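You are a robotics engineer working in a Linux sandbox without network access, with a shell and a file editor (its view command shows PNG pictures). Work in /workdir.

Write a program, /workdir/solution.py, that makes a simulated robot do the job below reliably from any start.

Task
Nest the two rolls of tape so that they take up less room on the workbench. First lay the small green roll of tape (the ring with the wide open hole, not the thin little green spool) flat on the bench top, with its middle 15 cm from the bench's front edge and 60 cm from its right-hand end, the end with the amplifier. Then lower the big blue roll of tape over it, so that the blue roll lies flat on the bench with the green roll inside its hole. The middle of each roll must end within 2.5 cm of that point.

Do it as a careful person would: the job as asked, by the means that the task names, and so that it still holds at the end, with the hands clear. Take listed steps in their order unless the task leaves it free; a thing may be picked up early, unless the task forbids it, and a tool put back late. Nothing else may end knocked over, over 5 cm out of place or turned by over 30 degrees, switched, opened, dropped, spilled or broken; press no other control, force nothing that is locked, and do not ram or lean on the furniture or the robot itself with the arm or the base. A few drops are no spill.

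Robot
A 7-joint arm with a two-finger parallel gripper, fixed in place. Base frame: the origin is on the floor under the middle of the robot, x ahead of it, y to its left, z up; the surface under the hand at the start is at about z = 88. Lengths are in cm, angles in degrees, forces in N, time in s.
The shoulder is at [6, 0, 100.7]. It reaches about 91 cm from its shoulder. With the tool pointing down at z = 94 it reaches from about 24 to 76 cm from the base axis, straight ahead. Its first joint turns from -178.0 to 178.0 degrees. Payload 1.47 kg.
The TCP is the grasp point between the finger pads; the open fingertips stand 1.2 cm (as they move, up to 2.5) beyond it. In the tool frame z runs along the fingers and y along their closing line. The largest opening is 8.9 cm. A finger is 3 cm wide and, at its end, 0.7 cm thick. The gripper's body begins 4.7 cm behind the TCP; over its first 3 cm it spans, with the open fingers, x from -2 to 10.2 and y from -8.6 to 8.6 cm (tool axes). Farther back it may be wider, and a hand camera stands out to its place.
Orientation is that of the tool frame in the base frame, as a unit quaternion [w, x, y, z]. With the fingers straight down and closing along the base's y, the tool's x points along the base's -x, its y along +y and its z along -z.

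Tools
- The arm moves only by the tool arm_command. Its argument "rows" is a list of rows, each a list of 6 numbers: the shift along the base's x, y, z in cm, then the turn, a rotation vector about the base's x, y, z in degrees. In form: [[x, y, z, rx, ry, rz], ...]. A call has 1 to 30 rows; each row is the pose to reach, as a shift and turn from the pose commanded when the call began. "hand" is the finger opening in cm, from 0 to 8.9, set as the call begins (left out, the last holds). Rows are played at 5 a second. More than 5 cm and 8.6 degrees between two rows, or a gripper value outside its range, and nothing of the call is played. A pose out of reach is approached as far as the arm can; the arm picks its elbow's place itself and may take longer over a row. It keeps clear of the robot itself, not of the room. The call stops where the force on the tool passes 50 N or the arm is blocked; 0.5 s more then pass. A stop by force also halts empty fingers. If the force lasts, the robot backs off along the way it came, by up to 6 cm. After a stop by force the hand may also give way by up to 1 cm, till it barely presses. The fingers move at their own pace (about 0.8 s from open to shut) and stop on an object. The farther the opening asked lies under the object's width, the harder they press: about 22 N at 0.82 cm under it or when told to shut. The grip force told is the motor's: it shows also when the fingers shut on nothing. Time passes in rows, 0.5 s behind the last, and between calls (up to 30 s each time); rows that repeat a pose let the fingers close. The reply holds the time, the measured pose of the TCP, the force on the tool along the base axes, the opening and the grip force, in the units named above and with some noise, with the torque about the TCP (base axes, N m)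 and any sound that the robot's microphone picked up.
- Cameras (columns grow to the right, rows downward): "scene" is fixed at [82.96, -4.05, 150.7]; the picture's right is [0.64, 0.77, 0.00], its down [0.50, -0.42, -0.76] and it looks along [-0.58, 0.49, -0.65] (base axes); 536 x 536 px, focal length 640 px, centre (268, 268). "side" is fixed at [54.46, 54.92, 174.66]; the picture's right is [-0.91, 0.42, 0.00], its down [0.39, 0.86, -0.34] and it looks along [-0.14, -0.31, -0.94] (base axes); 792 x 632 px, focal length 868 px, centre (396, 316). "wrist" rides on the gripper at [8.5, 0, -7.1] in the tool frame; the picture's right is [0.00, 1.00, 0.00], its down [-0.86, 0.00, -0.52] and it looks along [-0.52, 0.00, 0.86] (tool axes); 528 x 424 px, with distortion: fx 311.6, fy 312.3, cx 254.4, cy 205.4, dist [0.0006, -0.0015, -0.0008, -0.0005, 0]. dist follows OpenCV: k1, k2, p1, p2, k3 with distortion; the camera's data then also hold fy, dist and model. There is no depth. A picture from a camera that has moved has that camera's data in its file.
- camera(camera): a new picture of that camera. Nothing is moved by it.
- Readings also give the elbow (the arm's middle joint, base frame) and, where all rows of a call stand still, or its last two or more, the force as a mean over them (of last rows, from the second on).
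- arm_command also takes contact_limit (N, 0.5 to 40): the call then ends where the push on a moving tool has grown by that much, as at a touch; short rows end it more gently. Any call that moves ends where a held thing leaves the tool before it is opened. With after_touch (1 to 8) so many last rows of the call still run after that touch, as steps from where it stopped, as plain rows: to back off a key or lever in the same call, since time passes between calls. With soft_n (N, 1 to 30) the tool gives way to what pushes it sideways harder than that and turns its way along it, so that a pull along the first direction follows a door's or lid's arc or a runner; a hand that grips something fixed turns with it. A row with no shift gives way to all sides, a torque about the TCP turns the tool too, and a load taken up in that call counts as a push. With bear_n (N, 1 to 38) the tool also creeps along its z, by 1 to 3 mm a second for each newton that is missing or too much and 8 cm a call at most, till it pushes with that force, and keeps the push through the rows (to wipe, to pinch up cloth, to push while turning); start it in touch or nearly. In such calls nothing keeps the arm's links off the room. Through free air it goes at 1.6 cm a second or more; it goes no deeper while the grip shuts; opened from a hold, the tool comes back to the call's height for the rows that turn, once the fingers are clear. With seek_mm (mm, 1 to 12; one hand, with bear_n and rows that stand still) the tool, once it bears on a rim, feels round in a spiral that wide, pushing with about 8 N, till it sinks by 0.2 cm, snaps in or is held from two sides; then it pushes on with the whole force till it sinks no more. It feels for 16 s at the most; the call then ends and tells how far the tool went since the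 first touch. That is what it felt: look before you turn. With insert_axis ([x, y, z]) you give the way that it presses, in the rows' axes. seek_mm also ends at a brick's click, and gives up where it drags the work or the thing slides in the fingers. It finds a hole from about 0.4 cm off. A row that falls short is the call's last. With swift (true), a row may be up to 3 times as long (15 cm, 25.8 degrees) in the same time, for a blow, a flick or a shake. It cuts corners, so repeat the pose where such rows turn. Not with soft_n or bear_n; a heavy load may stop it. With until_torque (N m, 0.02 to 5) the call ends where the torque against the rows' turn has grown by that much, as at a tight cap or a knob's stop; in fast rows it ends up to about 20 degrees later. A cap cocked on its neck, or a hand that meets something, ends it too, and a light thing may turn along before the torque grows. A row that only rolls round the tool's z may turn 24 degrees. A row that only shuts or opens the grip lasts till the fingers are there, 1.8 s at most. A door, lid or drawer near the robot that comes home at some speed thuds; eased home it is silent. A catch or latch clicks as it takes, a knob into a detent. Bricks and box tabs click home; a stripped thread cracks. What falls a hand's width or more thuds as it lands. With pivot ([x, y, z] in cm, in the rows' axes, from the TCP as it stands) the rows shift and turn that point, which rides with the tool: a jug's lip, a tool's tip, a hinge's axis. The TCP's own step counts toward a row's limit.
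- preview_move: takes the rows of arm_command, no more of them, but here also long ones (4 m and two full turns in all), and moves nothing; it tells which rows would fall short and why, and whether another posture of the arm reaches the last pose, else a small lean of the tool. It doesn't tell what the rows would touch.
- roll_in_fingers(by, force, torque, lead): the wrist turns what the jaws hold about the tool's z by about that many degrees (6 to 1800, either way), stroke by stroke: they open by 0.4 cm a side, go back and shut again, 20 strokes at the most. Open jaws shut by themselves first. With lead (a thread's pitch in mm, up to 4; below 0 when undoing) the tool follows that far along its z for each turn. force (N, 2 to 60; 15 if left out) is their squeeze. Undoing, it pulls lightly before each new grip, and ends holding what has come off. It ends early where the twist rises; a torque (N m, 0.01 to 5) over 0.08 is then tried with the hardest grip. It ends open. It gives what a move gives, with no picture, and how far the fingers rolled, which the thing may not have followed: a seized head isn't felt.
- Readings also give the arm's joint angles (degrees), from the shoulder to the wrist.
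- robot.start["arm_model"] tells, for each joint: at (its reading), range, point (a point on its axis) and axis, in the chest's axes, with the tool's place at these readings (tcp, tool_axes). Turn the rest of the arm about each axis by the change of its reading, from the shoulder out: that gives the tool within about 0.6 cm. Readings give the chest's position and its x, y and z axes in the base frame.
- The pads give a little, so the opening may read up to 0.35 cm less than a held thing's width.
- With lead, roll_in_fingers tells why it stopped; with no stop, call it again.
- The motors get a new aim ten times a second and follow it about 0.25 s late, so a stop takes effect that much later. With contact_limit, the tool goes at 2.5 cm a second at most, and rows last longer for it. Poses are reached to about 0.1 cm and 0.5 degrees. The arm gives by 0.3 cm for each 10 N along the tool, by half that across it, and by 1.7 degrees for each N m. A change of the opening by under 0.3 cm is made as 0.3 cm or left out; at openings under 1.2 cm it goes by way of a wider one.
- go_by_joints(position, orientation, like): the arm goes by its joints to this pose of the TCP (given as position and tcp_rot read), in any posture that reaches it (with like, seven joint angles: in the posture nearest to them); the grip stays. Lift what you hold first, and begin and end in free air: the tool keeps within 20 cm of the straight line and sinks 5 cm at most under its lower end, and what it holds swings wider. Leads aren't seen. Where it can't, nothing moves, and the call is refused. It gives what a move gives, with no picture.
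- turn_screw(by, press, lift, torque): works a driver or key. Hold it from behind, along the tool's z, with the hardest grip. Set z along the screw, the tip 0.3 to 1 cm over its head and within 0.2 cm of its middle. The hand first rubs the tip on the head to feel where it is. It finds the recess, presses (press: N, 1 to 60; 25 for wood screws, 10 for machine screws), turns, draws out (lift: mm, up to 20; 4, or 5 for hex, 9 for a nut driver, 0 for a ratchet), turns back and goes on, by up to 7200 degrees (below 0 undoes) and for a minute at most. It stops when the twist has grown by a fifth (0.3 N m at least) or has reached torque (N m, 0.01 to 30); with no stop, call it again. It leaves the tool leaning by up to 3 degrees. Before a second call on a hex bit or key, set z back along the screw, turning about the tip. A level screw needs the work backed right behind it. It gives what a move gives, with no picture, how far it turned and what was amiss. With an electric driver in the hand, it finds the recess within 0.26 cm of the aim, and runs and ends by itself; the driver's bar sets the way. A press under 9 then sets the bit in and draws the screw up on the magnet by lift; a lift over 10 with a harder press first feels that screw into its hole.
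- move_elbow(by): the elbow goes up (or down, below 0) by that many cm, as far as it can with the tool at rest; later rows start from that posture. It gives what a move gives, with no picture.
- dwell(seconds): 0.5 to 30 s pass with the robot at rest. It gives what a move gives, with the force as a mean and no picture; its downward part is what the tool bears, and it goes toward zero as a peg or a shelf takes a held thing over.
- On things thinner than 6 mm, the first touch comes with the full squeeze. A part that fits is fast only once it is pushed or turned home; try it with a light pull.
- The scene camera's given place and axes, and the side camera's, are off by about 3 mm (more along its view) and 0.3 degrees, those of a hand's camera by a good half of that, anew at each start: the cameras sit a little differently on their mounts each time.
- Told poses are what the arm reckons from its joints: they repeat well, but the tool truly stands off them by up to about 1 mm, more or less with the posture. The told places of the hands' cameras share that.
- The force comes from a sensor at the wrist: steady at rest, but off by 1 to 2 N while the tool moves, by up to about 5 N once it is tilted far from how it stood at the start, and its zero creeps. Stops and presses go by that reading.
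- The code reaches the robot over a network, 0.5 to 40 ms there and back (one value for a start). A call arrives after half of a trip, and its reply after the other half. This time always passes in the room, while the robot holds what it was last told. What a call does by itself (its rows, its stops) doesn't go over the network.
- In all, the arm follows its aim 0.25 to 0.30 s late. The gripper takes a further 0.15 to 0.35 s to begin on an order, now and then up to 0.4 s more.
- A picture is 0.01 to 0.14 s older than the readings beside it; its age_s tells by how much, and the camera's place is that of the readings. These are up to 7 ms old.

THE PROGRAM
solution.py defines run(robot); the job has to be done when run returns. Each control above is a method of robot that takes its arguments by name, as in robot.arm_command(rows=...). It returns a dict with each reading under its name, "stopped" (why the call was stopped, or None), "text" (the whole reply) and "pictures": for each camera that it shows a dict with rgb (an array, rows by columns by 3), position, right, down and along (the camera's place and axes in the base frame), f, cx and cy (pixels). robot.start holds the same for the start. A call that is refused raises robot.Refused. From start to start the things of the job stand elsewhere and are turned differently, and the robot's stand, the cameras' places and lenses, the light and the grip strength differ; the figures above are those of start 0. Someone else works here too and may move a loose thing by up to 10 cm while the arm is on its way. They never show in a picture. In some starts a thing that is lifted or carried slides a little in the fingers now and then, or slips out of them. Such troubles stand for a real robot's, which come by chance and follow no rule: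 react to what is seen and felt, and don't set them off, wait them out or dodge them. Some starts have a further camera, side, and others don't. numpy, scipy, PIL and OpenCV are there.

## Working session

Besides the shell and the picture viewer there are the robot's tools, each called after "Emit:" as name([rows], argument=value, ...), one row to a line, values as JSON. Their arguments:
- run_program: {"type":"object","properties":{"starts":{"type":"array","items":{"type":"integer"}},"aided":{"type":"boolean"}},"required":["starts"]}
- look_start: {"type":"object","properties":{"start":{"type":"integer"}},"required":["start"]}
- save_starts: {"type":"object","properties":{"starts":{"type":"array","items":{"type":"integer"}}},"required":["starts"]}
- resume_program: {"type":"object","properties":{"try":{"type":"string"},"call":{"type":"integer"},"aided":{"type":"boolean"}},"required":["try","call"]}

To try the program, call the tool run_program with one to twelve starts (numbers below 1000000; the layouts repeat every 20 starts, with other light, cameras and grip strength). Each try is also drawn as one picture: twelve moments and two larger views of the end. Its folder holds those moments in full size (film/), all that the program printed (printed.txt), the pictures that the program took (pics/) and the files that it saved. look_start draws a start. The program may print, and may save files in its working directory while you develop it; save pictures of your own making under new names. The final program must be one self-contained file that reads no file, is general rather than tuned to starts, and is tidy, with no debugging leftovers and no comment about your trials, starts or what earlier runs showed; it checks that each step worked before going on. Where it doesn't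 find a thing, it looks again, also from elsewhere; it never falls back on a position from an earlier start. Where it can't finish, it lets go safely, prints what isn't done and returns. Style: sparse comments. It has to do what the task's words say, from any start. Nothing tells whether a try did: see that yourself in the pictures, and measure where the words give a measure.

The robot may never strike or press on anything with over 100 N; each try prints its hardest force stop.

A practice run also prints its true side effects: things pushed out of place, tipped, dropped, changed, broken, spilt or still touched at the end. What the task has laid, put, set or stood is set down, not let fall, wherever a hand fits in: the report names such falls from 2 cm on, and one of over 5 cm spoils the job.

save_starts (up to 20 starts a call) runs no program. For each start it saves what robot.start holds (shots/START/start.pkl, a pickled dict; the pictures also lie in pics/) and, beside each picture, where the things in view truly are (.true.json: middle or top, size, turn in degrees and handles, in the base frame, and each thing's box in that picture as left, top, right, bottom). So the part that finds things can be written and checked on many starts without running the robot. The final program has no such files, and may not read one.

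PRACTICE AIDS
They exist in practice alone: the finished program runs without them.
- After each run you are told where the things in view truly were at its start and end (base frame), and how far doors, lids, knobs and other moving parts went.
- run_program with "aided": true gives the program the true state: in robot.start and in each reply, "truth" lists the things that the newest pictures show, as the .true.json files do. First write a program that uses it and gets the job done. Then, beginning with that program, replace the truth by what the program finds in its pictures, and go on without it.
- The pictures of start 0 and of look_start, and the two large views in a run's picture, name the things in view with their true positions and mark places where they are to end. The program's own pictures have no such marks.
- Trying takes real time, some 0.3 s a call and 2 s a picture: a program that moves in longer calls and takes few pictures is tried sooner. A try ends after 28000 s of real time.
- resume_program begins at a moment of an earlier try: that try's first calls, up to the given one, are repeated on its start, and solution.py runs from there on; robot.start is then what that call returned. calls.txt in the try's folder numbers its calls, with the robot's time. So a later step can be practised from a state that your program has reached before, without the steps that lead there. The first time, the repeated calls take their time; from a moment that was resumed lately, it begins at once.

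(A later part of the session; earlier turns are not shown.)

```bash
cd /workdir; cat > tmp/tr.py <<'E'
import json, glob, numpy as np
for i in range(20):
    T={}
    for f in glob.glob(f'shots/{i}/pics/*.true.json'):
        for t in json.load(open(f))['things']: T[t['name']]=t
    if 'workbench top' not in T:
        print(i,'no bench',{n:(t.get('centre') or t.get('top'),t['size'],t['yaw']) for n,t in T.items()}); continue
    b=T['workbench top']; a=np.radians(b['yaw']); c=np.array(b['top'][:2])
    u=np.array([np.cos(a),np.sin(a)]); v=np.array([-u[1],u[0]])
    def loc(p): d=np.array(p[:2])-c; return np.round([b['size'][0]/2-d@u, d@v+b['size'][1]/2],1)
    g=c+u*(b['size'][0]/2-60)+v*(15-b['size'][1]/2)
    cor=c+u*(b['size'][0]/2)+v*(-b['size'][1]/2)
    print(i,b['top'],b['size'],b['yaw'],'goal',g.round(1),'r',np.linalg.norm(g).round(1),'corner',cor.round(1),'robot',loc([0,0]))
    for n,t in T.items():
        if 'tape' in n: print('      ',n,t.get('centre'),t['size'],t.get('tilt'),loc(t['centre']), np.linalg.norm(t['centre'][:2]).round(1))
E
python3 tmp/tr.py
```

```text
0 [76.0, 56.2, 88.0] [144.0, 87.0] -45.0 goal [64.3 27.6] r 70.0 corner [ 96.2 -25.5] robot [ 86. -50.]
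       insulating tape [33.9, 55.9, 88.9] [6.2, 6.2, 1.9] 0 [101.6  13.5] 65.4
       masking tape [52.5, 36.8, 89.2] [11.2, 11.2, 2.5] 0 [74.9 13.2] 64.1
1 [72.5, 45.6, 88.0] [144.0, 87.0] -45.0 goal [60.8 17. ] r 63.2 corner [ 92.7 -36.1] robot [ 91. -40.]
       insulating tape [26.9, 51.7, 88.9] [6.2, 6.2, 1.9] 0 [108.6  15.6] 58.3
       masking tape [39.7, 37.2, 89.2] [11.2, 11.2, 2.5] 0 [89.3 14.4] 54.4
2 [76.0, 49.2, 88.0] [144.0, 87.0] -45.0 goal [64.3 20.6] r 67.5 corner [ 96.2 -32.5] robot [ 91. -45.]
       insulating tape [32.4, 53.0, 88.9] [6.2, 6.2, 1.9] 0 [105.5  15.4] 62.1
       masking tape [52.5, 34.1, 89.2] [11.2, 11.2, 2.5] 0 [77.9 16.2] 62.6
3 [76.0, 42.1, 88.0] [144.0, 87.0] -45.0 goal [64.3 13.5] r 65.7 corner [ 96.2 -39.6] robot [ 96. -40.]
       insulating tape [39.0, 46.3, 88.9] [6.2, 6.2, 1.9] 0 [101.1  20.3] 60.5
       masking tape [48.9, 32.3, 89.2] [11.2, 11.2, 2.5] 0 [84.2 17.4] 58.6
4 no bench {'insulating tape': ([43.3, 44.9, 88.9], [6.2, 6.2, 1.9], 77.0), 'masking tape': ([59.3, 31.8, 89.2], [11.2, 11.2, 2.5], 7.0)}
5 [79.5, 45.6, 88.0] [144.0, 87.0] -45.0 goal [67.8 17. ] r 69.9 corner [ 99.7 -36.1] robot [ 96. -45.]
       insulating tape [36.0, 53.8, 88.9] [6.2, 6.2, 1.9] 0 [108.6  18.5] 64.7
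       masking tape [54.3, 36.8, 89.2] [11.2, 11.2, 2.5] 0 [83.6 19.5] 65.6
6 [72.5, 45.6, 88.0] [144.0, 87.0] -45.0 goal [60.8 17. ] r 63.2 corner [ 92.7 -36.1] robot [ 91. -40.]
       insulating tape [31.7, 46.2, 88.9] [6.2, 6.2, 1.9] 0 [101.3  15.1] 56.0
       masking tape [44.3, 38.0, 89.2] [11.2, 11.2, 2.5] 0 [86.6 18.2] 58.4
7 [76.0, 49.1, 88.0] [144.0, 87.0] -45.0 goal [64.3 20.5] r 67.5 corner [ 96.2 -32.6] robot [ 91. -45.]
       insulating tape [34.4, 49.8, 88.9] [6.2, 6.2, 1.9] 0 [101.9  14.6] 60.5
       masking tape [50.8, 37.5, 89.2] [11.2, 11.2, 2.5] 0 [81.6 17.5] 63.1
8 [79.5, 52.7, 88.0] [144.0, 87.0] -45.0 goal [67.8 24.1] r 72.0 corner [ 99.7 -29. ] robot [ 91. -50.]
       insulating tape [30.6, 54.5, 88.9] [6.2, 6.2, 1.9] 0 [107.9  10.2] 62.5
       masking tape [39.4, 43.5, 89.2] [11.2, 11.2, 2.5] 0 [93.8  8.6] 58.7
9 [76.0, 49.2, 88.0] [144.0, 87.0] -45.0 goal [64.3 20.6] r 67.5 corner [ 96.2 -32.5] robot [ 91. -45.]
       insulating tape [32.0, 50.9, 88.9] [6.2, 6.2, 1.9] 0 [104.3  13.6] 60.1
       masking tape [45.3, 40.0, 89.2] [11.2, 11.2, 2.5] 0 [87.2 15.3] 60.4
10 [76.0, 49.2, 88.0] [144.0, 87.0] -45.0 goal [64.3 20.6] r 67.5 corner [ 96.2 -32.5] robot [ 91. -45.]
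       insulating tape [41.3, 52.1, 88.9] [6.2, 6.2, 1.9] 0 [98.6 21. ] 66.5
       masking tape [59.0, 32.1, 89.2] [11.2, 11.2, 2.5] 0 [71.9 19.4] 67.2
11 [72.5, 45.6, 88.0] [144.0, 87.0] -45.0 goal [60.8 17. ] r 63.2 corner [ 92.7 -36.1] robot [ 91. -40.]
       insulating tape [33.1, 47.7, 88.9] [6.2, 6.2, 1.9] 0 [101.3  17.1] 58.1
       masking tape [54.5, 28.7, 89.2] [11.2, 11.2, 2.5] 0 [72.8 18.8] 61.6
12 [72.5, 52.7, 88.0] [144.0, 87.0] -45.0 goal [60.8 24.1] r 65.4 corner [ 92.7 -29. ] robot [ 86. -45.]
       insulating tape [32.0, 56.7, 88.9] [6.2, 6.2, 1.9] 0 [103.5  17.7] 65.1
       masking tape [42.3, 42.1, 89.2] [11.2, 11.2, 2.5] 0 [85.9 14.7] 59.7
13 [68.9, 49.2, 88.0] [144.0, 87.0] -45.0 goal [57.2 20.6] r 60.8 corner [ 89.1 -32.5] robot [ 85.9 -40. ]
       insulating tape [21.1, 52.5, 88.9] [6.2, 6.2, 1.9] 0 [108.1  12. ] 56.6
       masking tape [39.8, 39.8, 89.2] [11.2, 11.2, 2.5] 0 [85.9 16.3] 56.3
14 [79.5, 52.7, 88.0] [144.0, 87.0] -45.0 goal [67.8 24.1] r 72.0 corner [ 99.7 -29. ] robot [ 91. -50.]
       insulating tape [33.4, 53.0, 88.9] [6.2, 6.2, 1.9] 0 [104.8  11.1] 62.6
       masking tape [48.4, 40.5, 89.2] [11.2, 11.2, 2.5] 0 [85.4 12.9] 63.1
15 [76.0, 49.2, 88.0] [144.0, 87.0] -45.0 goal [64.3 20.6] r 67.5 corner [ 96.2 -32.5] robot [ 91. -45.]
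       insulating tape [36.3, 53.1, 88.9] [6.2, 6.2, 1.9] 0 [102.8  18.2] 64.3
       masking tape [55.9, 32.1, 89.2] [11.2, 11.2, 2.5] 0 [74.1 17.2] 64.5
16 no bench {'insulating tape': ([27.8, 50.8, 88.9], [6.2, 6.2, 1.9], 151.0), 'masking tape': ([44.6, 29.6, 89.2], [11.2, 11.2, 2.5], -63.0)}
17 [72.5, 52.7, 88.0] [144.0, 87.0] -45.0 goal [60.8 24.1] r 65.4 corner [ 92.7 -29. ] robot [ 86. -45.]
       insulating tape [29.6, 55.1, 88.9] [6.2, 6.2, 1.9] 0 [104.   14.9] 62.5
       masking tape [46.7, 34.2, 89.2] [11.2, 11.2, 2.5] 0 [77.2 12.2] 57.9
18 [76.0, 49.2, 88.0] [144.0, 87.0] -45.0 goal [64.3 20.6] r 67.5 corner [ 96.2 -32.5] robot [ 91. -45.]
       insulating tape [33.9, 49.8, 88.9] [6.2, 6.2, 1.9] 0 [102.2  14.2] 60.2
       masking tape [45.2, 38.3, 89.2] [11.2, 11.2, 2.5] 0 [86.1 14. ] 59.2
19 [72.5, 45.6, 88.0] [144.0, 87.0] -45.0 goal [60.8 17. ] r 63.2 corner [ 92.7 -36.1] robot [ 91. -40.]
       insulating tape [29.7, 45.3, 88.9] [6.2, 6.2, 1.9] 0 [102.1  13. ] 54.2
       masking tape [49.9, 26.2, 89.2] [11.2, 11.2, 2.5] 0 [74.3 13.8] 56.4
```

Emit:
look_start(start=14)

```text
time_s: 0.0
position: [39.08, -2.7, 108.19]
tcp_rot: [0.0, -0.002, 1.0, 0.0]
ft_force: [0.0, 0.0, 0.0]
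torque: [0.0, 0.0, 0.0]
opening: 8.88
grasp_force: 0.0
joint angles: [-80.1, -52.2, 45.6, 121.9, 34.8, 98.5, 137.6]
elbow: [6.1, 21.31, 121.5]
chest position: [0.01, -0.01, 100.7]
chest axes: [[1.0, 0.0004, 0.0], [-0.0004, 1.0, 0.0], [0.0, 0.0, 1.0]]
pictures: runs/002_start14/pics/000_scene.png, runs/002_start14/pics/000_wrist.png, runs/002_start14/pics/000_side.png
```

View /workdir/runs/002_start14/pics/000_scene.png

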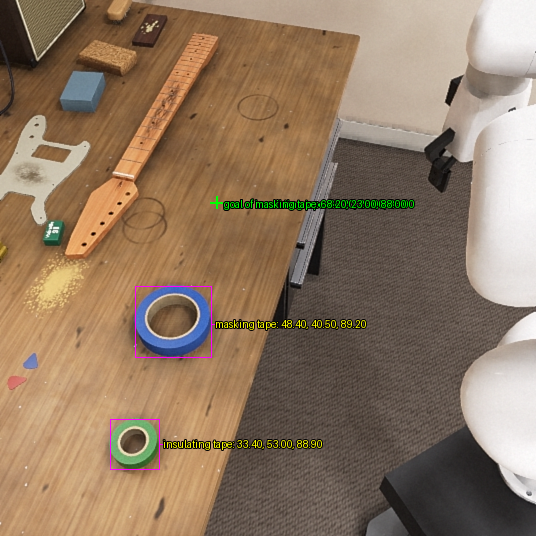

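```bash
cd /workdir; python3 -c "
import pickle
for i in range(20):
    s=pickle.load(open(f'shots/{i}/start.pkl','rb'))
    print(i,s['position'],s['joint angles'],s['elbow'],s['opening'],s['chest position'])
"; ls runs runs/*
```

```text
0 [22.75, 44.51, 112.59] [68.6, 0.7, 0.8, 90.0, 0.0, 89.3, -110.6] [8.02, 5.29, 129.9] 8.88 [-0.01, 0.02, 100.71]
1 [39.04, 3.44, 109.82] [72.8, -45.0, -42.1, 119.8, -28.6, 96.0, -143.0] [4.09, -18.21, 124.21] 8.87 [0.01, 0.0, 100.69]
2 [17.11, 41.76, 119.02] [73.3, -4.0, 1.7, 84.2, 0.2, 99.8, -105.1] [6.8, 3.1, 130.32] 8.88 [-0.01, -0.0, 100.71]
3 [30.38, 34.89, 115.7] [53.6, -7.7, 1.3, 94.0, 0.2, 93.7, -125.2] [6.7, 1.09, 130.39] 8.89 [0.0, 0.01, 100.71]
4 [37.04, -6.01, 108.64] [-85.7, -54.5, 43.1, 123.0, 34.5, 100.8, 129.9] [7.99, 21.79, 120.79] 8.88 [0.01, 0.0, 100.67]
5 [30.86, 42.13, 115.18] [57.2, 4.9, 2.4, 80.6, -0.3, 94.4, -120.2] [10.01, 6.59, 129.39] 8.88 [0.01, 0.01, 100.7]
6 [35.83, 32.68, 109.69] [46.8, -6.7, 0.7, 103.0, 0.1, 83.8, -132.5] [7.21, 1.39, 130.41] 8.88 [0.0, -0.01, 100.7]
7 [11.05, 43.21, 110.03] [83.2, -8.1, 0.1, 103.9, 0.0, 84.2, -96.7] [6.1, 1.02, 130.42] 8.88 [0.01, -0.02, 100.71]
8 [38.13, 9.05, 112.87] [71.0, -36.4, -36.0, 114.5, -20.6, 96.0, -141.5] [4.39, -14.2, 126.81] 8.88 [-0.01, 0.0, 100.71]
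9 [35.91, 5.59, 108.9] [69.1, -47.0, -36.4, 125.5, -25.6, 94.7, -139.8] [2.29, -18.43, 123.81] 8.89 [0.0, 0.0, 100.7]
10 [38.28, 30.43, 118.46] [40.4, -2.1, 2.8, 83.1, 0.1, 99.0, -136.9] [9.0, 2.89, 130.21] 8.88 [-0.02, 0.0, 100.69]
11 [39.1, 1.66, 114.72] [68.1, -39.9, -39.5, 110.4, -24.7, 101.5, -149.3] [3.29, -15.82, 125.81] 8.89 [-0.0, 0.01, 100.72]
12 [41.95, 29.26, 108.51] [38.8, -2.9, 0.3, 100.8, 0.0, 82.1, -140.9] [8.9, 2.38, 130.19] 8.88 [-0.0, 0.01, 100.7]
13 [35.16, 40.21, 112.32] [53.9, 5.0, 0.2, 85.3, -0.1, 89.7, -126.0] [10.58, 6.3, 129.41] 8.89 [-0.0, -0.03, 100.7]
14 [39.08, -2.7, 108.19] [-80.1, -52.2, 45.6, 121.9, 34.8, 98.5, 137.6] [6.1, 21.31, 121.5] 8.88 [0.01, -0.01, 100.7]
15 [40.62, -7.95, 118.75] [-97.1, -41.3, 47.1, 97.0, 31.2, 110.8, 134.0] [11.9, 16.08, 125.1] 8.88 [-0.01, -0.01, 100.72]
16 [38.81, -5.05, 112.79] [-81.8, -46.2, 42.7, 113.6, 30.0, 102.1, 137.7] [6.88, 18.8, 123.79] 8.88 [-0.01, -0.0, 100.72]
17 [22.58, 33.65, 114.03] [63.5, -18.2, 0.2, 106.9, 0.1, 91.3, -116.3] [4.12, -3.7, 130.19] 8.89 [0.02, 0.0, 100.7]
18 [45.93, 19.75, 108.65] [35.7, -6.4, -8.8, 104.3, -1.0, 82.0, -152.9] [8.01, 0.39, 130.4] 8.9 [-0.02, 0.02, 100.71]
19 [38.8, -5.18, 114.65] [-82.0, -44.3, 42.0, 109.9, 28.8, 104.1, 138.5] [6.99, 17.99, 124.4] 8.87 [0.0, -0.01, 100.68]
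runs:
002_start14

runs/002_start14:
pics
```

```bash
cd /workdir; cat > tmp/rect.py <<'E'
import pickle, json, glob, numpy as np, cv2
def project(p,P):
    d=P-p['position']; z=d@p['along']; x=d@p['right']/z; y=d@p['down']/z
    if 'dist' in p:
        k1,k2,p1,p2,k3=p['dist']; r=x*x+y*y; g=1+k1*r+k2*r*r+k3*r**3
        x,y=x*g+2*p1*x*y+p2*(r+2*x*x), y*g+p1*(r+2*y*y)+2*p2*x*y
    return p['f']*x+p['cx'], p.get('fy',p['f'])*y+p['cy']
def rect(p,c,z,half,res):
    t=np.arange(-half,half,res); X,Y=np.meshgrid(c[0]+t,c[1]-t)
    u,v=project(p,np.dstack([X,Y,X*0+z]))
    return cv2.remap(p['rgb'],u.astype('f4'),v.astype('f4'),cv2.INTER_CUBIC)
def truth(i):
    T={}
    for f in glob.glob(f'shots/{i}/pics/*.true.json'):
        for t in json.load(open(f))['things']: T[t['name']]=t
    return T
if __name__=='__main__':
    rows=[]
    for i,cam in [(0,'side'),(6,'wrist'),(12,'wrist')]:
        s=pickle.load(open(f'shots/{i}/start.pkl','rb')); T=truth(i); r=[]
        for n in ['masking tape','insulating tape']:
            im=rect(s['pictures'][cam],T[n]['centre'],T[n]['foot_top_z'][1],8,0.04)
            for k in range(0,400,25): cv2.line(im,(k,195),(k,205),(255,0,0),1)
            r.append(im)
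        rows.append(np.vstack(r))
    cv2.imwrite('tmp/a.png',np.hstack(rows)[...,::-1])
E
python3 tmp/rect.py
```

```text
(no output)
```

View /workdir/tmp/a.png

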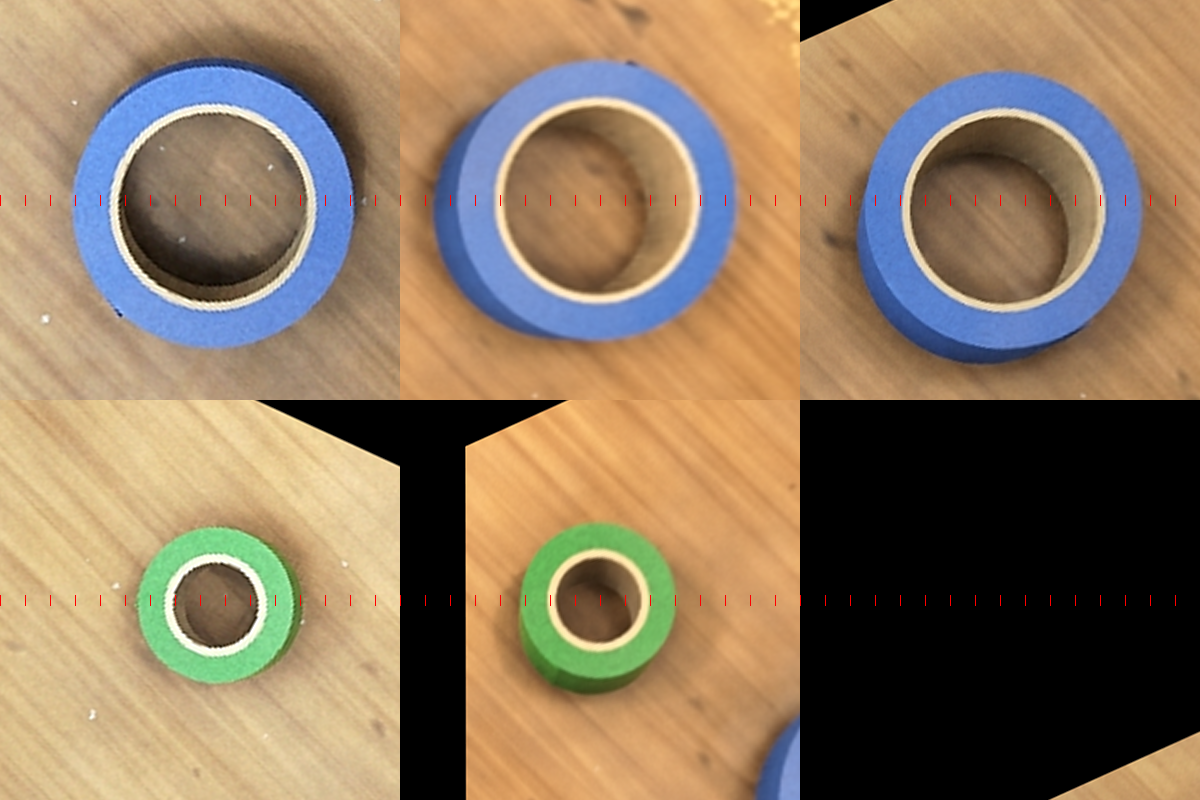

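```bash
cd /workdir; cat > solution.py <<'E'
import numpy as np, pickle
from scipy.spatial.transform import Rotation as Rot

def frame(psi, tilt=0.0):
    a=np.radians(psi); x=np.array([np.cos(a),np.sin(a),0]); z=np.array([0,0,-1.0]); y=np.cross(z,x)
    return Rot.from_rotvec(np.radians(tilt)*y).as_matrix()@np.column_stack([x,y,z])
def quat(R):
    q=Rot.from_matrix(R).as_quat(); return [float(q[3]),*map(float,q[:3])]
class A:
    def __init__(s,r): s.r=r; s.last=r.start; s.n=0
    def pose(s):
        q=s.last['tcp_rot']; return np.array(s.last['position']), Rot.from_quat([*q[1:],q[0]]).as_matrix()
    def move(s,p,R=None,step=4.0,**k):
        p0,R0=s.pose(); d=np.array(p)-p0
        w=np.zeros(3) if R is None else np.degrees(Rot.from_matrix(R@R0.T).as_rotvec())
        n=int(max(1,np.ceil(np.linalg.norm(d)/step),np.ceil(np.linalg.norm(w)/8)))
        s.last=s.r.arm_command(rows=[[float(v) for v in np.r_[d,w]*(i+1)/n] for i in range(n)],**k)
        print('move',np.round(p,2),k,'->',s.last['position'],s.last['stopped'],s.last['ft_force'],s.last['opening'],s.last['joint angles'],list(s.last.get('pictures',{})),s.last['time_s'])
    def snap(s,name,cam='wrist'):
        r=s.r.camera(camera=cam); pickle.dump(r,open(f'{name}.pkl','wb'))
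        return r
def run(robot):
    a=A(robot)
    p=[48,28,112]
    a.last=robot.go_by_joints(position=p,orientation=quat(frame(135)),like=[33,0,0,90,0,90,-102])
    print(a.last['text']); print(a.last.keys())
    r=a.snap('s0'); print(r['text'], r.keys())
    a.move([40,38,118],frame(135)); a.snap('s1')
    print(a.last['text'])
    a.move([60,-2,115],frame(135,-20)); a.snap('s2')
    a.move([66,-8,115],frame(135,-10)); a.snap('s3')
    a.move([66,-8,115],frame(135,10)); a.snap('s4')
    a.move([58,22,100],frame(135)); a.snap('s5')
    for op in [8.9,7.5,6.2,4.5,3.0,1.8]:
        a.move([60,24,92],frame(135),hand=op)
        a.move([60,24,91.2],frame(135))
        a.move([60,24,88.5],frame(135),step=0.15,contact_limit=3)
        print(a.last['text'])
        print(robot.dwell(seconds=0.5)['text'])
        a.snap('t%d'%(op*10))
        a.move([60,24,92],frame(135))
    for z in [91,94,97,100,105]:
        p0,_=a.pose()
        rows=[[float(x-p0[0]),float(20-p0[1]),float(z-p0[2]),0,0,0] for x in np.arange(64,78,1.0)]
        print(z,robot.preview_move(rows=rows))
E
```

```text
(no output)
```

Emit:
run_program(starts=[4], aided=true)

```text
start 4: the program ran to its end; ended at 52 s after 53 calls; force stops 0; side effects: masking tape is still touched; picture: runs/003_start4/film.png
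truly, at the start (base frame, cm): insulating tape middle [43.3, 44.9, 88.9], turned 77.0 degrees; masking tape middle [59.3, 31.8, 89.2], turned 7.0 degrees
truly, at the end (base frame, cm): insulating tape middle [43.3, 44.9, 88.9], turned 77.0 degrees; masking tape middle [55.7, 29.3, 89.2], turned -4.0 degrees; green nine-volt battery middle [78.6, 47.3, 88.8], turned -30.0 degrees; blue plectrum middle [56.6, 57.9, 88.1], turned 55.0 degrees; spare guitar neck middle [94.5, 22.6, 89.0], turned -45.0 degrees; red plectrum middle [54.3, 60.8, 88.1], turned -15.0 degrees; wire offcut middle [63.0, 61.7, 88.2], turned -5.0 degrees; battery tester middle [77.8, 62.3, 89.3], turned -45.0 degrees; desoldering wick middle [51.4, 67.6, 88.4], turned 25.0 degrees
': [88.0, 88.1]}, {'name': 'spare guitar neck', 'centre': [94.5, 22.6, 89.0], 'size': [66.0, 7.7, 2.6], 'yaw': -45.0, 'tilt': 0, 'foot_top_z': [87.5, 90.6]}, {'name': 'red plectrum', 'centre': [54.3, 60.8, 88.1], 'size': [2.2, 2.6, 0.1], 'yaw': -15.0, 'tilt': 0, 'foot_top_z': [88.0, 88.1]}, {'name': 'wire offcut', 'centre': [63.0, 61.7, 88.2], 'size': [5.3, 1.6, 0.5], 'yaw': -5.0, 'tilt': 0, 'foot_top_z': [87.9, 88.5]}, {'name': 'battery tester', 'centre': [77.8, 62.3, 89.3], 'size': [12.0, 8.0, 2.6], 'yaw': -45.0, 'tilt': 0, 'foot_top_z': [88.0, 90.6]}, {'name': 'desoldering wick', 'centre': [51.4, 67.6, 88.4], 'size': [7.5, 4.0, 0.8], 'yaw': 25.0, 'tilt': 0, 'foot_top_z': [88.0, 88.8]}], 'pictures': {}}
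105 {'stopped': None, 'text': 'would fall short: row 6, 7, 8, 9, 10, 11, 12, 13, 14 (row 6: the arm is stretched; short by 0.4 cm and 0.0 degrees; no clear posture reaches the last pose from here; it does with the tool turned by [0.0, -30.0, 0.0] degrees about the base axes)', 'would fall short': 'row 6, 7, 8, 9, 10, 11, 12, 13, 14 (row 6: the arm is stretched; short by 0.4 cm and 0.0 degrees; no clear posture reaches the last pose from here; it does with the tool turned by [0.0, -30.0, 0.0] degrees about the base axes)', 'truth': [{'name': 'insulating tape', 'centre': [43.3, 44.9, 88.9], 'size': [6.2, 6.2, 1.9], 'yaw': 77.0, 'tilt': 0, 'foot_top_z': [88.0, 89.9]}, {'name': 'masking tape', 'centre': [55.7, 29.3, 89.2], 'size': [11.2, 11.2, 2.5], 'yaw': -4.0, 'tilt': 0, 'foot_top_z': [88.0, 90.5]}, {'name': 'green nine-volt battery', 'centre': [78.6, 47.3, 88.8], 'size': [4.8, 2.6, 1.7], 'yaw': -30.0, 'tilt': 0, 'foot_top_z': [88.0, 89.7]}, {'name': 'blue plectrum', 'centre': [56.6, 57.9, 88.1], 'size': [2.2, 2.6, 0.1], 'yaw': 55.0, 'tilt': 0, 'foot_top_z': [88.0, 88.1]}, {'name': 'spare guitar neck', 'centre': [94.5, 22.6, 89.0], 'size': [66.0, 7.7, 2.6], 'yaw': -45.0, 'tilt': 0, 'foot_top_z': [87.5, 90.6]}, {'name': 'red plectrum', 'centre': [54.3, 60.8, 88.1], 'size': [2.2, 2.6, 0.1], 'yaw': -15.0, 'tilt': 0, 'foot_top_z': [88.0, 88.1]}, {'name': 'wire offcut', 'centre': [63.0, 61.7, 88.2], 'size': [5.3, 1.6, 0.5], 'yaw': -5.0, 'tilt': 0, 'foot_top_z': [87.9, 88.5]}, {'name': 'battery tester', 'centre': [77.8, 62.3, 89.3], 'size': [12.0, 8.0, 2.6], 'yaw': -45.0, 'tilt': 0, 'foot_top_z': [88.0, 90.6]}, {'name': 'desoldering wick', 'centre': [51.4, 67.6, 88.4], 'size': [7.5, 4.0, 0.8], 'yaw': 25.0, 'tilt': 0, 'foot_top_z': [88.0, 88.8]}], 'pictures': {}}
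```

```bash
cd /workdir/runs/003_start4; ls . pics; cut -c1-330 printed.txt | grep -v -E '^(chest|tcp_rot|elbow|torque|grasp)' | head -150
```

```text
.:
calls.txt
film
film.png
pics
printed.txt
s0.pkl
s1.pkl
s2.pkl
s3.pkl
s4.pkl
s5.pkl
solution.py
t18.pkl
t30.pkl
t45.pkl
t62.pkl
t75.pkl
t89.pkl

pics:
000_scene.json
000_scene.png
000_side.json
000_side.png
000_wrist.json
000_wrist.png
003_wrist.json
003_wrist.png
005_wrist.json
005_wrist.png
008_wrist.json
008_wrist.png
010_wrist.json
010_wrist.png
012_wrist.json
012_wrist.png
015_wrist.json
015_wrist.png
021_wrist.json
021_wrist.png
028_wrist.json
028_wrist.png
035_wrist.json
035_wrist.png
042_wrist.json
042_wrist.png
049_wrist.json
049_wrist.png
056_wrist.json
056_wrist.png
time_s: 5.3
position: [47.98, 28.02, 111.99]
ft_force: [0.2, 0.3, -0.1]
opening: 8.88
joint angles: [30.7, 6.5, 3.4, 84.0, -0.6, 89.4, -100.9]
dict_keys(['stopped', 'text', 'time_s', 'position', 'tcp_rot', 'ft_force', 'torque', 'opening', 'grasp_force', 'joint angles', 'elbow', 'chest position', 'chest axes', 'truth', 'pictures'])
taken dict_keys(['stopped', 'text', 'taken', 'truth', 'pictures'])
move [ 40  38 118] {} -> [40.0, 37.99, 117.94] None [0.1, 0.2, 0.2] 8.88 [39.9, 12.6, 10.4, 66.0, -2.2, 101.7, -85.3] [] 6.8
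time_s: 6.8
position: [40.0, 37.99, 117.94]
ft_force: [0.1, 0.2, 0.2]
opening: 8.88
joint angles: [39.9, 12.6, 10.4, 66.0, -2.2, 101.7, -85.3]
joints allow a turn about the tool's z of: [260.0, -90.0]
move [ 60  -2 115] {} -> [60.04, -1.93, 115.08] None [-0.2, -0.1, 0.4] 8.88 [13.9, 2.2, -10.1, 89.3, -14.8, 75.5, -129.0] [] 10.7
move [ 66  -8 115] {} -> [65.98, -8.03, 115.03] None [-0.2, -0.1, 0.0] 8.88 [5.7, 25.7, -17.3, 55.6, 1.5, 91.6, -144.5] [] 12.1
move [ 66  -8 115] {} -> [65.98, -7.97, 115.04] None [-0.2, 0.0, -0.2] 8.88 [-3.0, 42.5, -14.0, 24.8, 8.4, 111.2, -145.0] [] 13.2
move [ 58  22 100] {} -> [58.01, 21.95, 99.98] None [0.1, -0.1, 0.2] 8.88 [28.3, 17.4, -6.4, 89.4, 1.9, 73.1, -113.5] [] 15.8
move [60 24 92] {'hand': 8.9} -> [60.02, 23.92, 91.98] None [-0.1, 0.2, 0.0] 8.88 [27.7, 25.7, -4.9, 90.6, 3.0, 63.9, -113.2] [] 17.9
move [60.  24.  91.2] {} -> [60.1, 24.05, 91.48] None [0.0, 0.3, 3.8] 8.92 [27.9, 25.6, -4.9, 91.7, 2.6, 62.2, -112.8] [] 18.7
move [60.  24.  88.5] {'contact_limit': 3} -> [60.11, 24.06, 91.48] stopped in row 5: the force on the tool changed by as much as was asked; the commanded pose now lies on the row's line, as far along as the tool got [-0.6, -0.6, 2.2] 8.92 [30.1, 25.8, -7.6, 91.6, 3.9, 62.3, -113.7] [] 20.3
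time_s: 20.3
position: [60.11, 24.06, 91.48]
ft_force: [-0.6, -0.6, 2.2]
opening: 8.92
joint angles: [30.1, 25.8, -7.6, 91.6, 3.9, 62.3, -113.7]
joints allow a turn about the tool's z of: [310.0, -70.0]
stopped in row 5: the force on the tool changed by as much as was asked; the commanded pose now lies on the row's line, as far along as the tool got
time_s: 21.3
position: [60.0, 24.02, 91.52]
ft_force: [-0.4, 0.2, 3.1]
mean force: [-0.43, 0.13, 2.79]
opening: 8.92
joint angles: [30.2, 25.7, -7.6, 91.6, 3.8, 62.6, -113.2]
move [60 24 92] {} -> [59.89, 23.93, 91.85] None [-0.4, -0.4, -0.2] 8.88 [30.3, 25.9, -7.7, 90.5, 3.4, 64.4, -113.0] [] 22.2
move [60 24 92] {'hand': 7.5} -> [59.98, 24.01, 92.09] None [-0.6, -0.5, 1.5] 7.52 [30.2, 25.6, -7.6, 90.7, 3.7, 64.0, -113.1] [] 23.5
move [60.  24.  91.2] {} -> [60.21, 24.24, 91.85] None [1.5, 1.6, 7.8] 7.68 [30.0, 25.7, -7.4, 91.3, 4.0, 62.5, -113.3] [] 24.4
move [60.  24.  88.5] {'contact_limit': 3} -> [60.31, 24.33, 91.74] stopped in row 5: the force on the tool changed by as much as was asked; the commanded pose now lies on the row's line, as far along as the tool got [-0.4, -0.6, 1.8] 7.56 [29.8, 25.4, -7.1, 91.9, 4.2, 61.4, -113.4] [] 25.8
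time_s: 25.8
position: [60.31, 24.33, 91.74]
ft_force: [-0.4, -0.6, 1.8]
opening: 7.56
joint angles: [29.8, 25.4, -7.1, 91.9, 4.2, 61.4, -113.4]
joints allow a turn about the tool's z of: [310.0, -70.0]
stopped in row 5: the force on the tool changed by as much as was asked; the commanded pose now lies on the row's line, as far along as the tool got
time_s: 26.9
position: [60.31, 24.32, 91.78]
ft_force: [-0.2, -0.6, 2.0]
mean force: [-0.46, -0.48, 1.71]
opening: 7.56
joint angles: [29.8, 25.4, -7.1, 91.8, 4.1, 61.5, -113.4]
move [60 24 92] {} -> [59.99, 24.02, 92.05] None [-0.6, -0.3, 2.2] 7.52 [29.9, 25.6, -7.3, 90.7, 3.5, 63.9, -113.1] [] 27.7
move [60 24 92] {'hand': 6.2} -> [60.08, 24.1, 92.36] None [-0.1, 0.4, 5.5] 6.28 [29.8, 25.3, -7.2, 90.8, 3.7, 63.5, -113.3] [] 28.9
move [60.  24.  91.2] {} -> [60.15, 24.02, 91.68] None [1.0, 0.8, 8.9] 6.48 [29.7, 25.8, -7.1, 91.2, 3.7, 62.7, -113.2] [] 29.7
move [60.  24.  88.5] {'contact_limit': 3} -> [59.97, 23.89, 90.18] stopped in row 10: the force on the tool changed by as much as was asked; the commanded pose now lies on the row's line, as far along as the tool got [0.1, 0.1, 3.3] 6.52 [29.5, 26.9, -6.9, 91.8, 3.4, 62.0, -113.6] [] 32.3
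time_s: 32.3
position: [59.97, 23.89, 90.18]
ft_force: [0.1, 0.1, 3.3]
opening: 6.52
joint angles: [29.5, 26.9, -6.9, 91.8, 3.4, 62.0, -113.6]
joints allow a turn about the tool's z of: [310.0, -70.0]
stopped in row 10: the force on the tool changed by as much as was asked; the commanded pose now lies on the row's line, as far along as the tool got
time_s: 33.3
position: [59.96, 23.89, 90.19]
ft_force: [0.2, 0.2, 3.1]
mean force: [0.15, 0.22, 3.07]
opening: 6.52
joint angles: [29.5, 26.9, -6.9, 91.8, 3.4, 62.0, -113.6]
move [60 24 92] {} -> [59.92, 23.98, 91.83] None [-0.8, -0.2, 0.4] 6.32 [29.5, 26.0, -6.8, 90.3, 3.1, 64.4, -112.9] [] 34.2
move [60 24 92] {'hand': 4.5} -> [60.08, 24.07, 92.45] None [0.0, 0.1, 5.6] 4.6 [29.5, 25.0, -6.7, 91.2, 3.1, 63.2, -112.9] [] 35.6
move [60.  24.  91.2] {} -> [60.1, 23.97, 91.27] None [1.5, 0.1, 6.4] 4.72 [29.2, 26.2, -6.5, 91.1, 3.2, 62.9, -113.3] [] 37.2
move [60.  24.  88.5] {'contact_limit': 3} -> [60.03, 23.94, 91.33] stopped in row 2: the force on the tool changed by as much as was asked; the commanded pose now lies on the row's line, as far along as the tool got [-0.7, -0.6, 2.4] 4.56 [29.1, 26.1, -6.4, 91.1, 3.1, 63.2, -113.3] [] 38.3
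time_s: 38.3
position: [60.03, 23.94, 91.33]
ft_force: [-0.7, -0.6, 2.4]
opening: 4.56
joint angles: [29.1, 26.1, -6.4, 91.1, 3.1, 63.2, -113.3]
joints allow a turn about the tool's z of: [310.0, -70.0]
stopped in row 2: the force on the tool changed by as much as was asked; the commanded pose now lies on the row's line, as far along as the tool got
time_s: 39.3
position: [59.98, 23.93, 91.39]
ft_force: [0.1, -1.1, 2.5]
mean force: [-0.06, -1.0, 2.5]
opening: 4.64
joint angles: [29.2, 26.3, -6.4, 90.5, 2.9, 64.0, -113.1]
move [60 24 92] {} -> [59.89, 24.01, 91.91] None [-0.9, -0.5, 2.2] 4.56 [29.3, 25.9, -6.4, 90.3, 2.9, 64.6, -112.6] [] 40.2
move [60 24 92] {'hand': 3.0} -> [60.0, 23.98, 92.23] None [-1.1, -0.9, 5.0] 3.2 [29.0, 25.2, -6.3, 91.1, 3.3, 63.5, -113.1] [] 41.5
move [60.  24.  91.2] {} -> [60.24, 24.06, 91.65] None [1.8, -0.2, 8.6] 3.24 [28.8, 26.0, -6.2, 90.9, 3.3, 62.9, -113.0] [] 42.4
move [60.  24.  88.5] {'contact_limit': 3} -> [60.1, 24.04, 91.66] stopped in row 3: the force on the tool changed by as much as was asked; the commanded pose now lies on the row's line, as far along as the tool got [-0.7, -0.9, 2.4] 3.16 [28.9, 26.0, -6.1, 90.7, 3.0, 63.4, -112.8] [] 43.5
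time_s: 43.5
position: [60.1, 24.04, 91.66]
ft_force: [-0.7, -0.9, 2.4]
opening: 3.16
joint angles: [28.9, 26.0, -6.1, 90.7, 3.0, 63.4, -112.8]
joints allow a turn about the tool's z of: [310.0, -70.0]
stopped in row 3: the force on the tool changed by as much as was asked; the commanded pose now lies on the row's line, as far along as the tool got
time_s: 44.5
position: [60.06, 23.99, 91.7]
ft_force: [0.0, -0.7, 2.9]
mean force: [-0.08, -0.78, 2.74]
opening: 3.16
joint angles: [28.9, 25.8, -6.1, 90.9, 3.0, 63.4, -112.9]
move [60 24 92] {} -> [59.95, 23.9, 91.91] None [-0.6, -0.4, 2.0] 3.12 [28.8, 25.6, -6.1, 91.0, 3.0, 63.7, -112.9] [] 45.4
move [60 24 92] {'hand': 1.8} -> [60.03, 24.12, 92.17] None [0.2, -0.4, 3.9] 1.88 [28.7, 25.5, -5.9, 90.6, 3.1, 63.9, -113.3] [] 46.7
move [60.  24.  91.2] {} -> [60.14, 24.2, 91.71] None [2.0, 1.3, 8.4] 2.2 [29.0, 25.7, -6.0, 91.3, 2.8, 62.5, -112.4] [] 48.4
move [60.  24.  88.5] {'contact_limit': 3} -> [60.08, 24.14, 91.69] stopped in row 4: the force on the tool changed by as much as was asked; the commanded pose now lies on the row's line, as far along as the tool got [-0.4, -0.8, 2.5] 2.24 [28.8, 26.1, -5.8, 90.6, 2.6, 63.6, -112.4] [] 49.7
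time_s: 49.7
position: [60.08, 24.14, 91.69]
ft_force: [-0.4, -0.8, 2.5]
opening: 2.24
joint angles: [28.8, 26.1, -5.8, 90.6, 2.6, 63.6, -112.4]
joints allow a turn about the tool's z of: [310.0, -70.0]
stopped in row 4: the force on the tool changed by as much as was asked; the commanded pose now lies on the row's line, as far along as the tool got
time_s: 50.8
position: [60.03, 24.06, 91.85]
ft_force: [-0.9, 0.4, 2.9]
mean force: [-0.77, -0.05, 2.77]
opening: 2.04
joint angles: [28.7, 25.8, -5.8, 90.7, 2.7, 63.7, -112.5]
move [60 24 92] {} -> [59.93, 23.93, 92.07] None [-1.0, 0.3, 3.0] 1.96 [28.7, 25.4, -5.8, 90.9, 2.6, 63.9, -112.5] [] 51.6
91 {'stopped': None, 'text': 'would fall short: row 12, 13, 14 (row 12: the arm is stretched; short by 1.1 cm and 0.0 degrees; no clear posture reaches the last pose from here; it does with the tool turned by [21.0, -21.0, 0.0] degrees about the base axes)', 'would fall short': 'row 12, 13, 14 (row 12: the arm is stretched; shor
94 {'stopped': None, 'text': 'would fall short: row 11, 12, 13, 14 (row 11: the arm is stretched; short by 1.0 cm and 0.0 degrees; no clear posture reaches the last pose from here; it does with the tool turned by [21.0, -21.0, 0.0] degrees about the base axes)', 'would fall short': 'row 11, 12, 13, 14 (row 11: the arm is stretch
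97 {'stopped': None, 'text': 'would fall short: row 10, 11, 12, 13, 14 (row 10: the arm is stretched; short by 0.9 cm and 0.0 degrees; no clear posture reaches the last pose from here; it does with the tool turned by [21.0, -21.0, 0.0] degrees about the base axes)', 'would fall short': 'row 10, 11, 12, 13, 14 (row 10: the arm is
100 {'stopped': None, 'text': 'would fall short: row 9, 10, 11, 12, 13, 14 (row 9: the arm is stretched; short by 1.1 cm and 0.0 degrees; no clear posture reaches the last pose from here; it does with the tool turned by [21.0, -21.0, 0.0] degrees about the base axes)', 'would fall short': 'row 9, 10, 11, 12, 13, 14 (row 9: the a
105 {'stopped': None, 'text': 'would fall short: row 6, 7, 8, 9, 10, 11, 12, 13, 14 (row 6: the arm is stretched; short by 0.4 cm and 0.0 degrees; no clear posture reaches the last pose from here; it does with the tool turned by [0.0, -30.0, 0.0] degrees about the base axes)', 'would fall short': 'row 6, 7, 8, 9, 10, 11, 12, 13,
```

View /workdir/runs/003_start4/film.png

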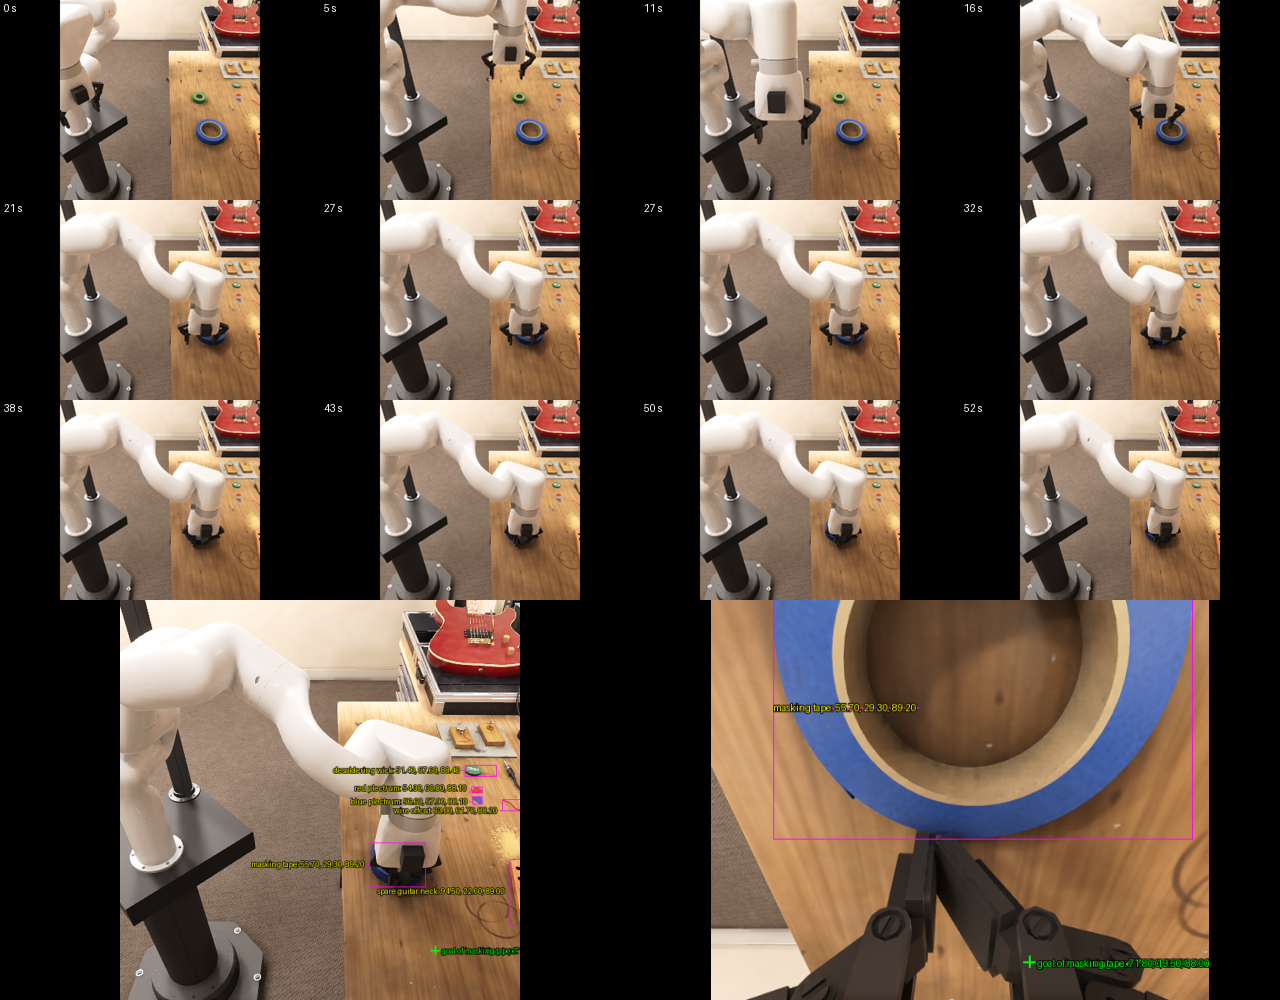

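```bash
cd /workdir; cat > tmp/mk.py <<'E'
import sys, cv2, numpy as np
fs=sys.argv[2:]; n=int(sys.argv[1])
ims=[cv2.imread(f) for f in fs]
h=max(i.shape[0] for i in ims); w=max(i.shape[1] for i in ims)
out=np.zeros((h*((len(ims)+n-1)//n),w*n,3),np.uint8)
for k,(f,i) in enumerate(zip(fs,ims)):
    cv2.putText(i,f.split('/')[-1][:-4],(5,18),0,0.55,(0,255,255),1)
    out[k//n*h:k//n*h+i.shape[0],k%n*w:k%n*w+i.shape[1]]=i
cv2.imwrite('tmp/a.png',out)
E
python3 tmp/mk.py 3 runs/003_start4/pics/0{03,05,08,10,12,15}_wrist.png
cat > tmp/probe_tail.py <<'E'
def run(robot):
    a=A(robot)
    p=[55,15,112]
    a.last=robot.go_by_joints(position=p,orientation=quat(frame(135)),like=[20,0,0,90,0,90,-115])
    a.move([60,15,100],frame(135))
    for op in [8.9,7.5,6.2,4.5,3.0,1.8]:
        a.move([60,15,93],frame(135),hand=op)
        a.snap('f%d'%(op*10))
        a.move([60,15,91.2],frame(135))
        a.move([60,15,88.5],frame(135),step=0.12,contact_limit=2)
        r=robot.dwell(seconds=0.5); print('TOUCH',op,r['position'],r['mean force'],r['opening'])
        a.snap('t%d'%(op*10))
        a.move([60,15,93],frame(135))
E
python3 - <<'E'
s=open('/workdir/solution.py').read()
s=s[:s.index('def run')]
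open('/workdir/tmp/probe_head.py','w').write(s)
open('/workdir/solution.py','w').write(s+open('/workdir/tmp/probe_tail.py').read())
E
```

```text
(no output)
```

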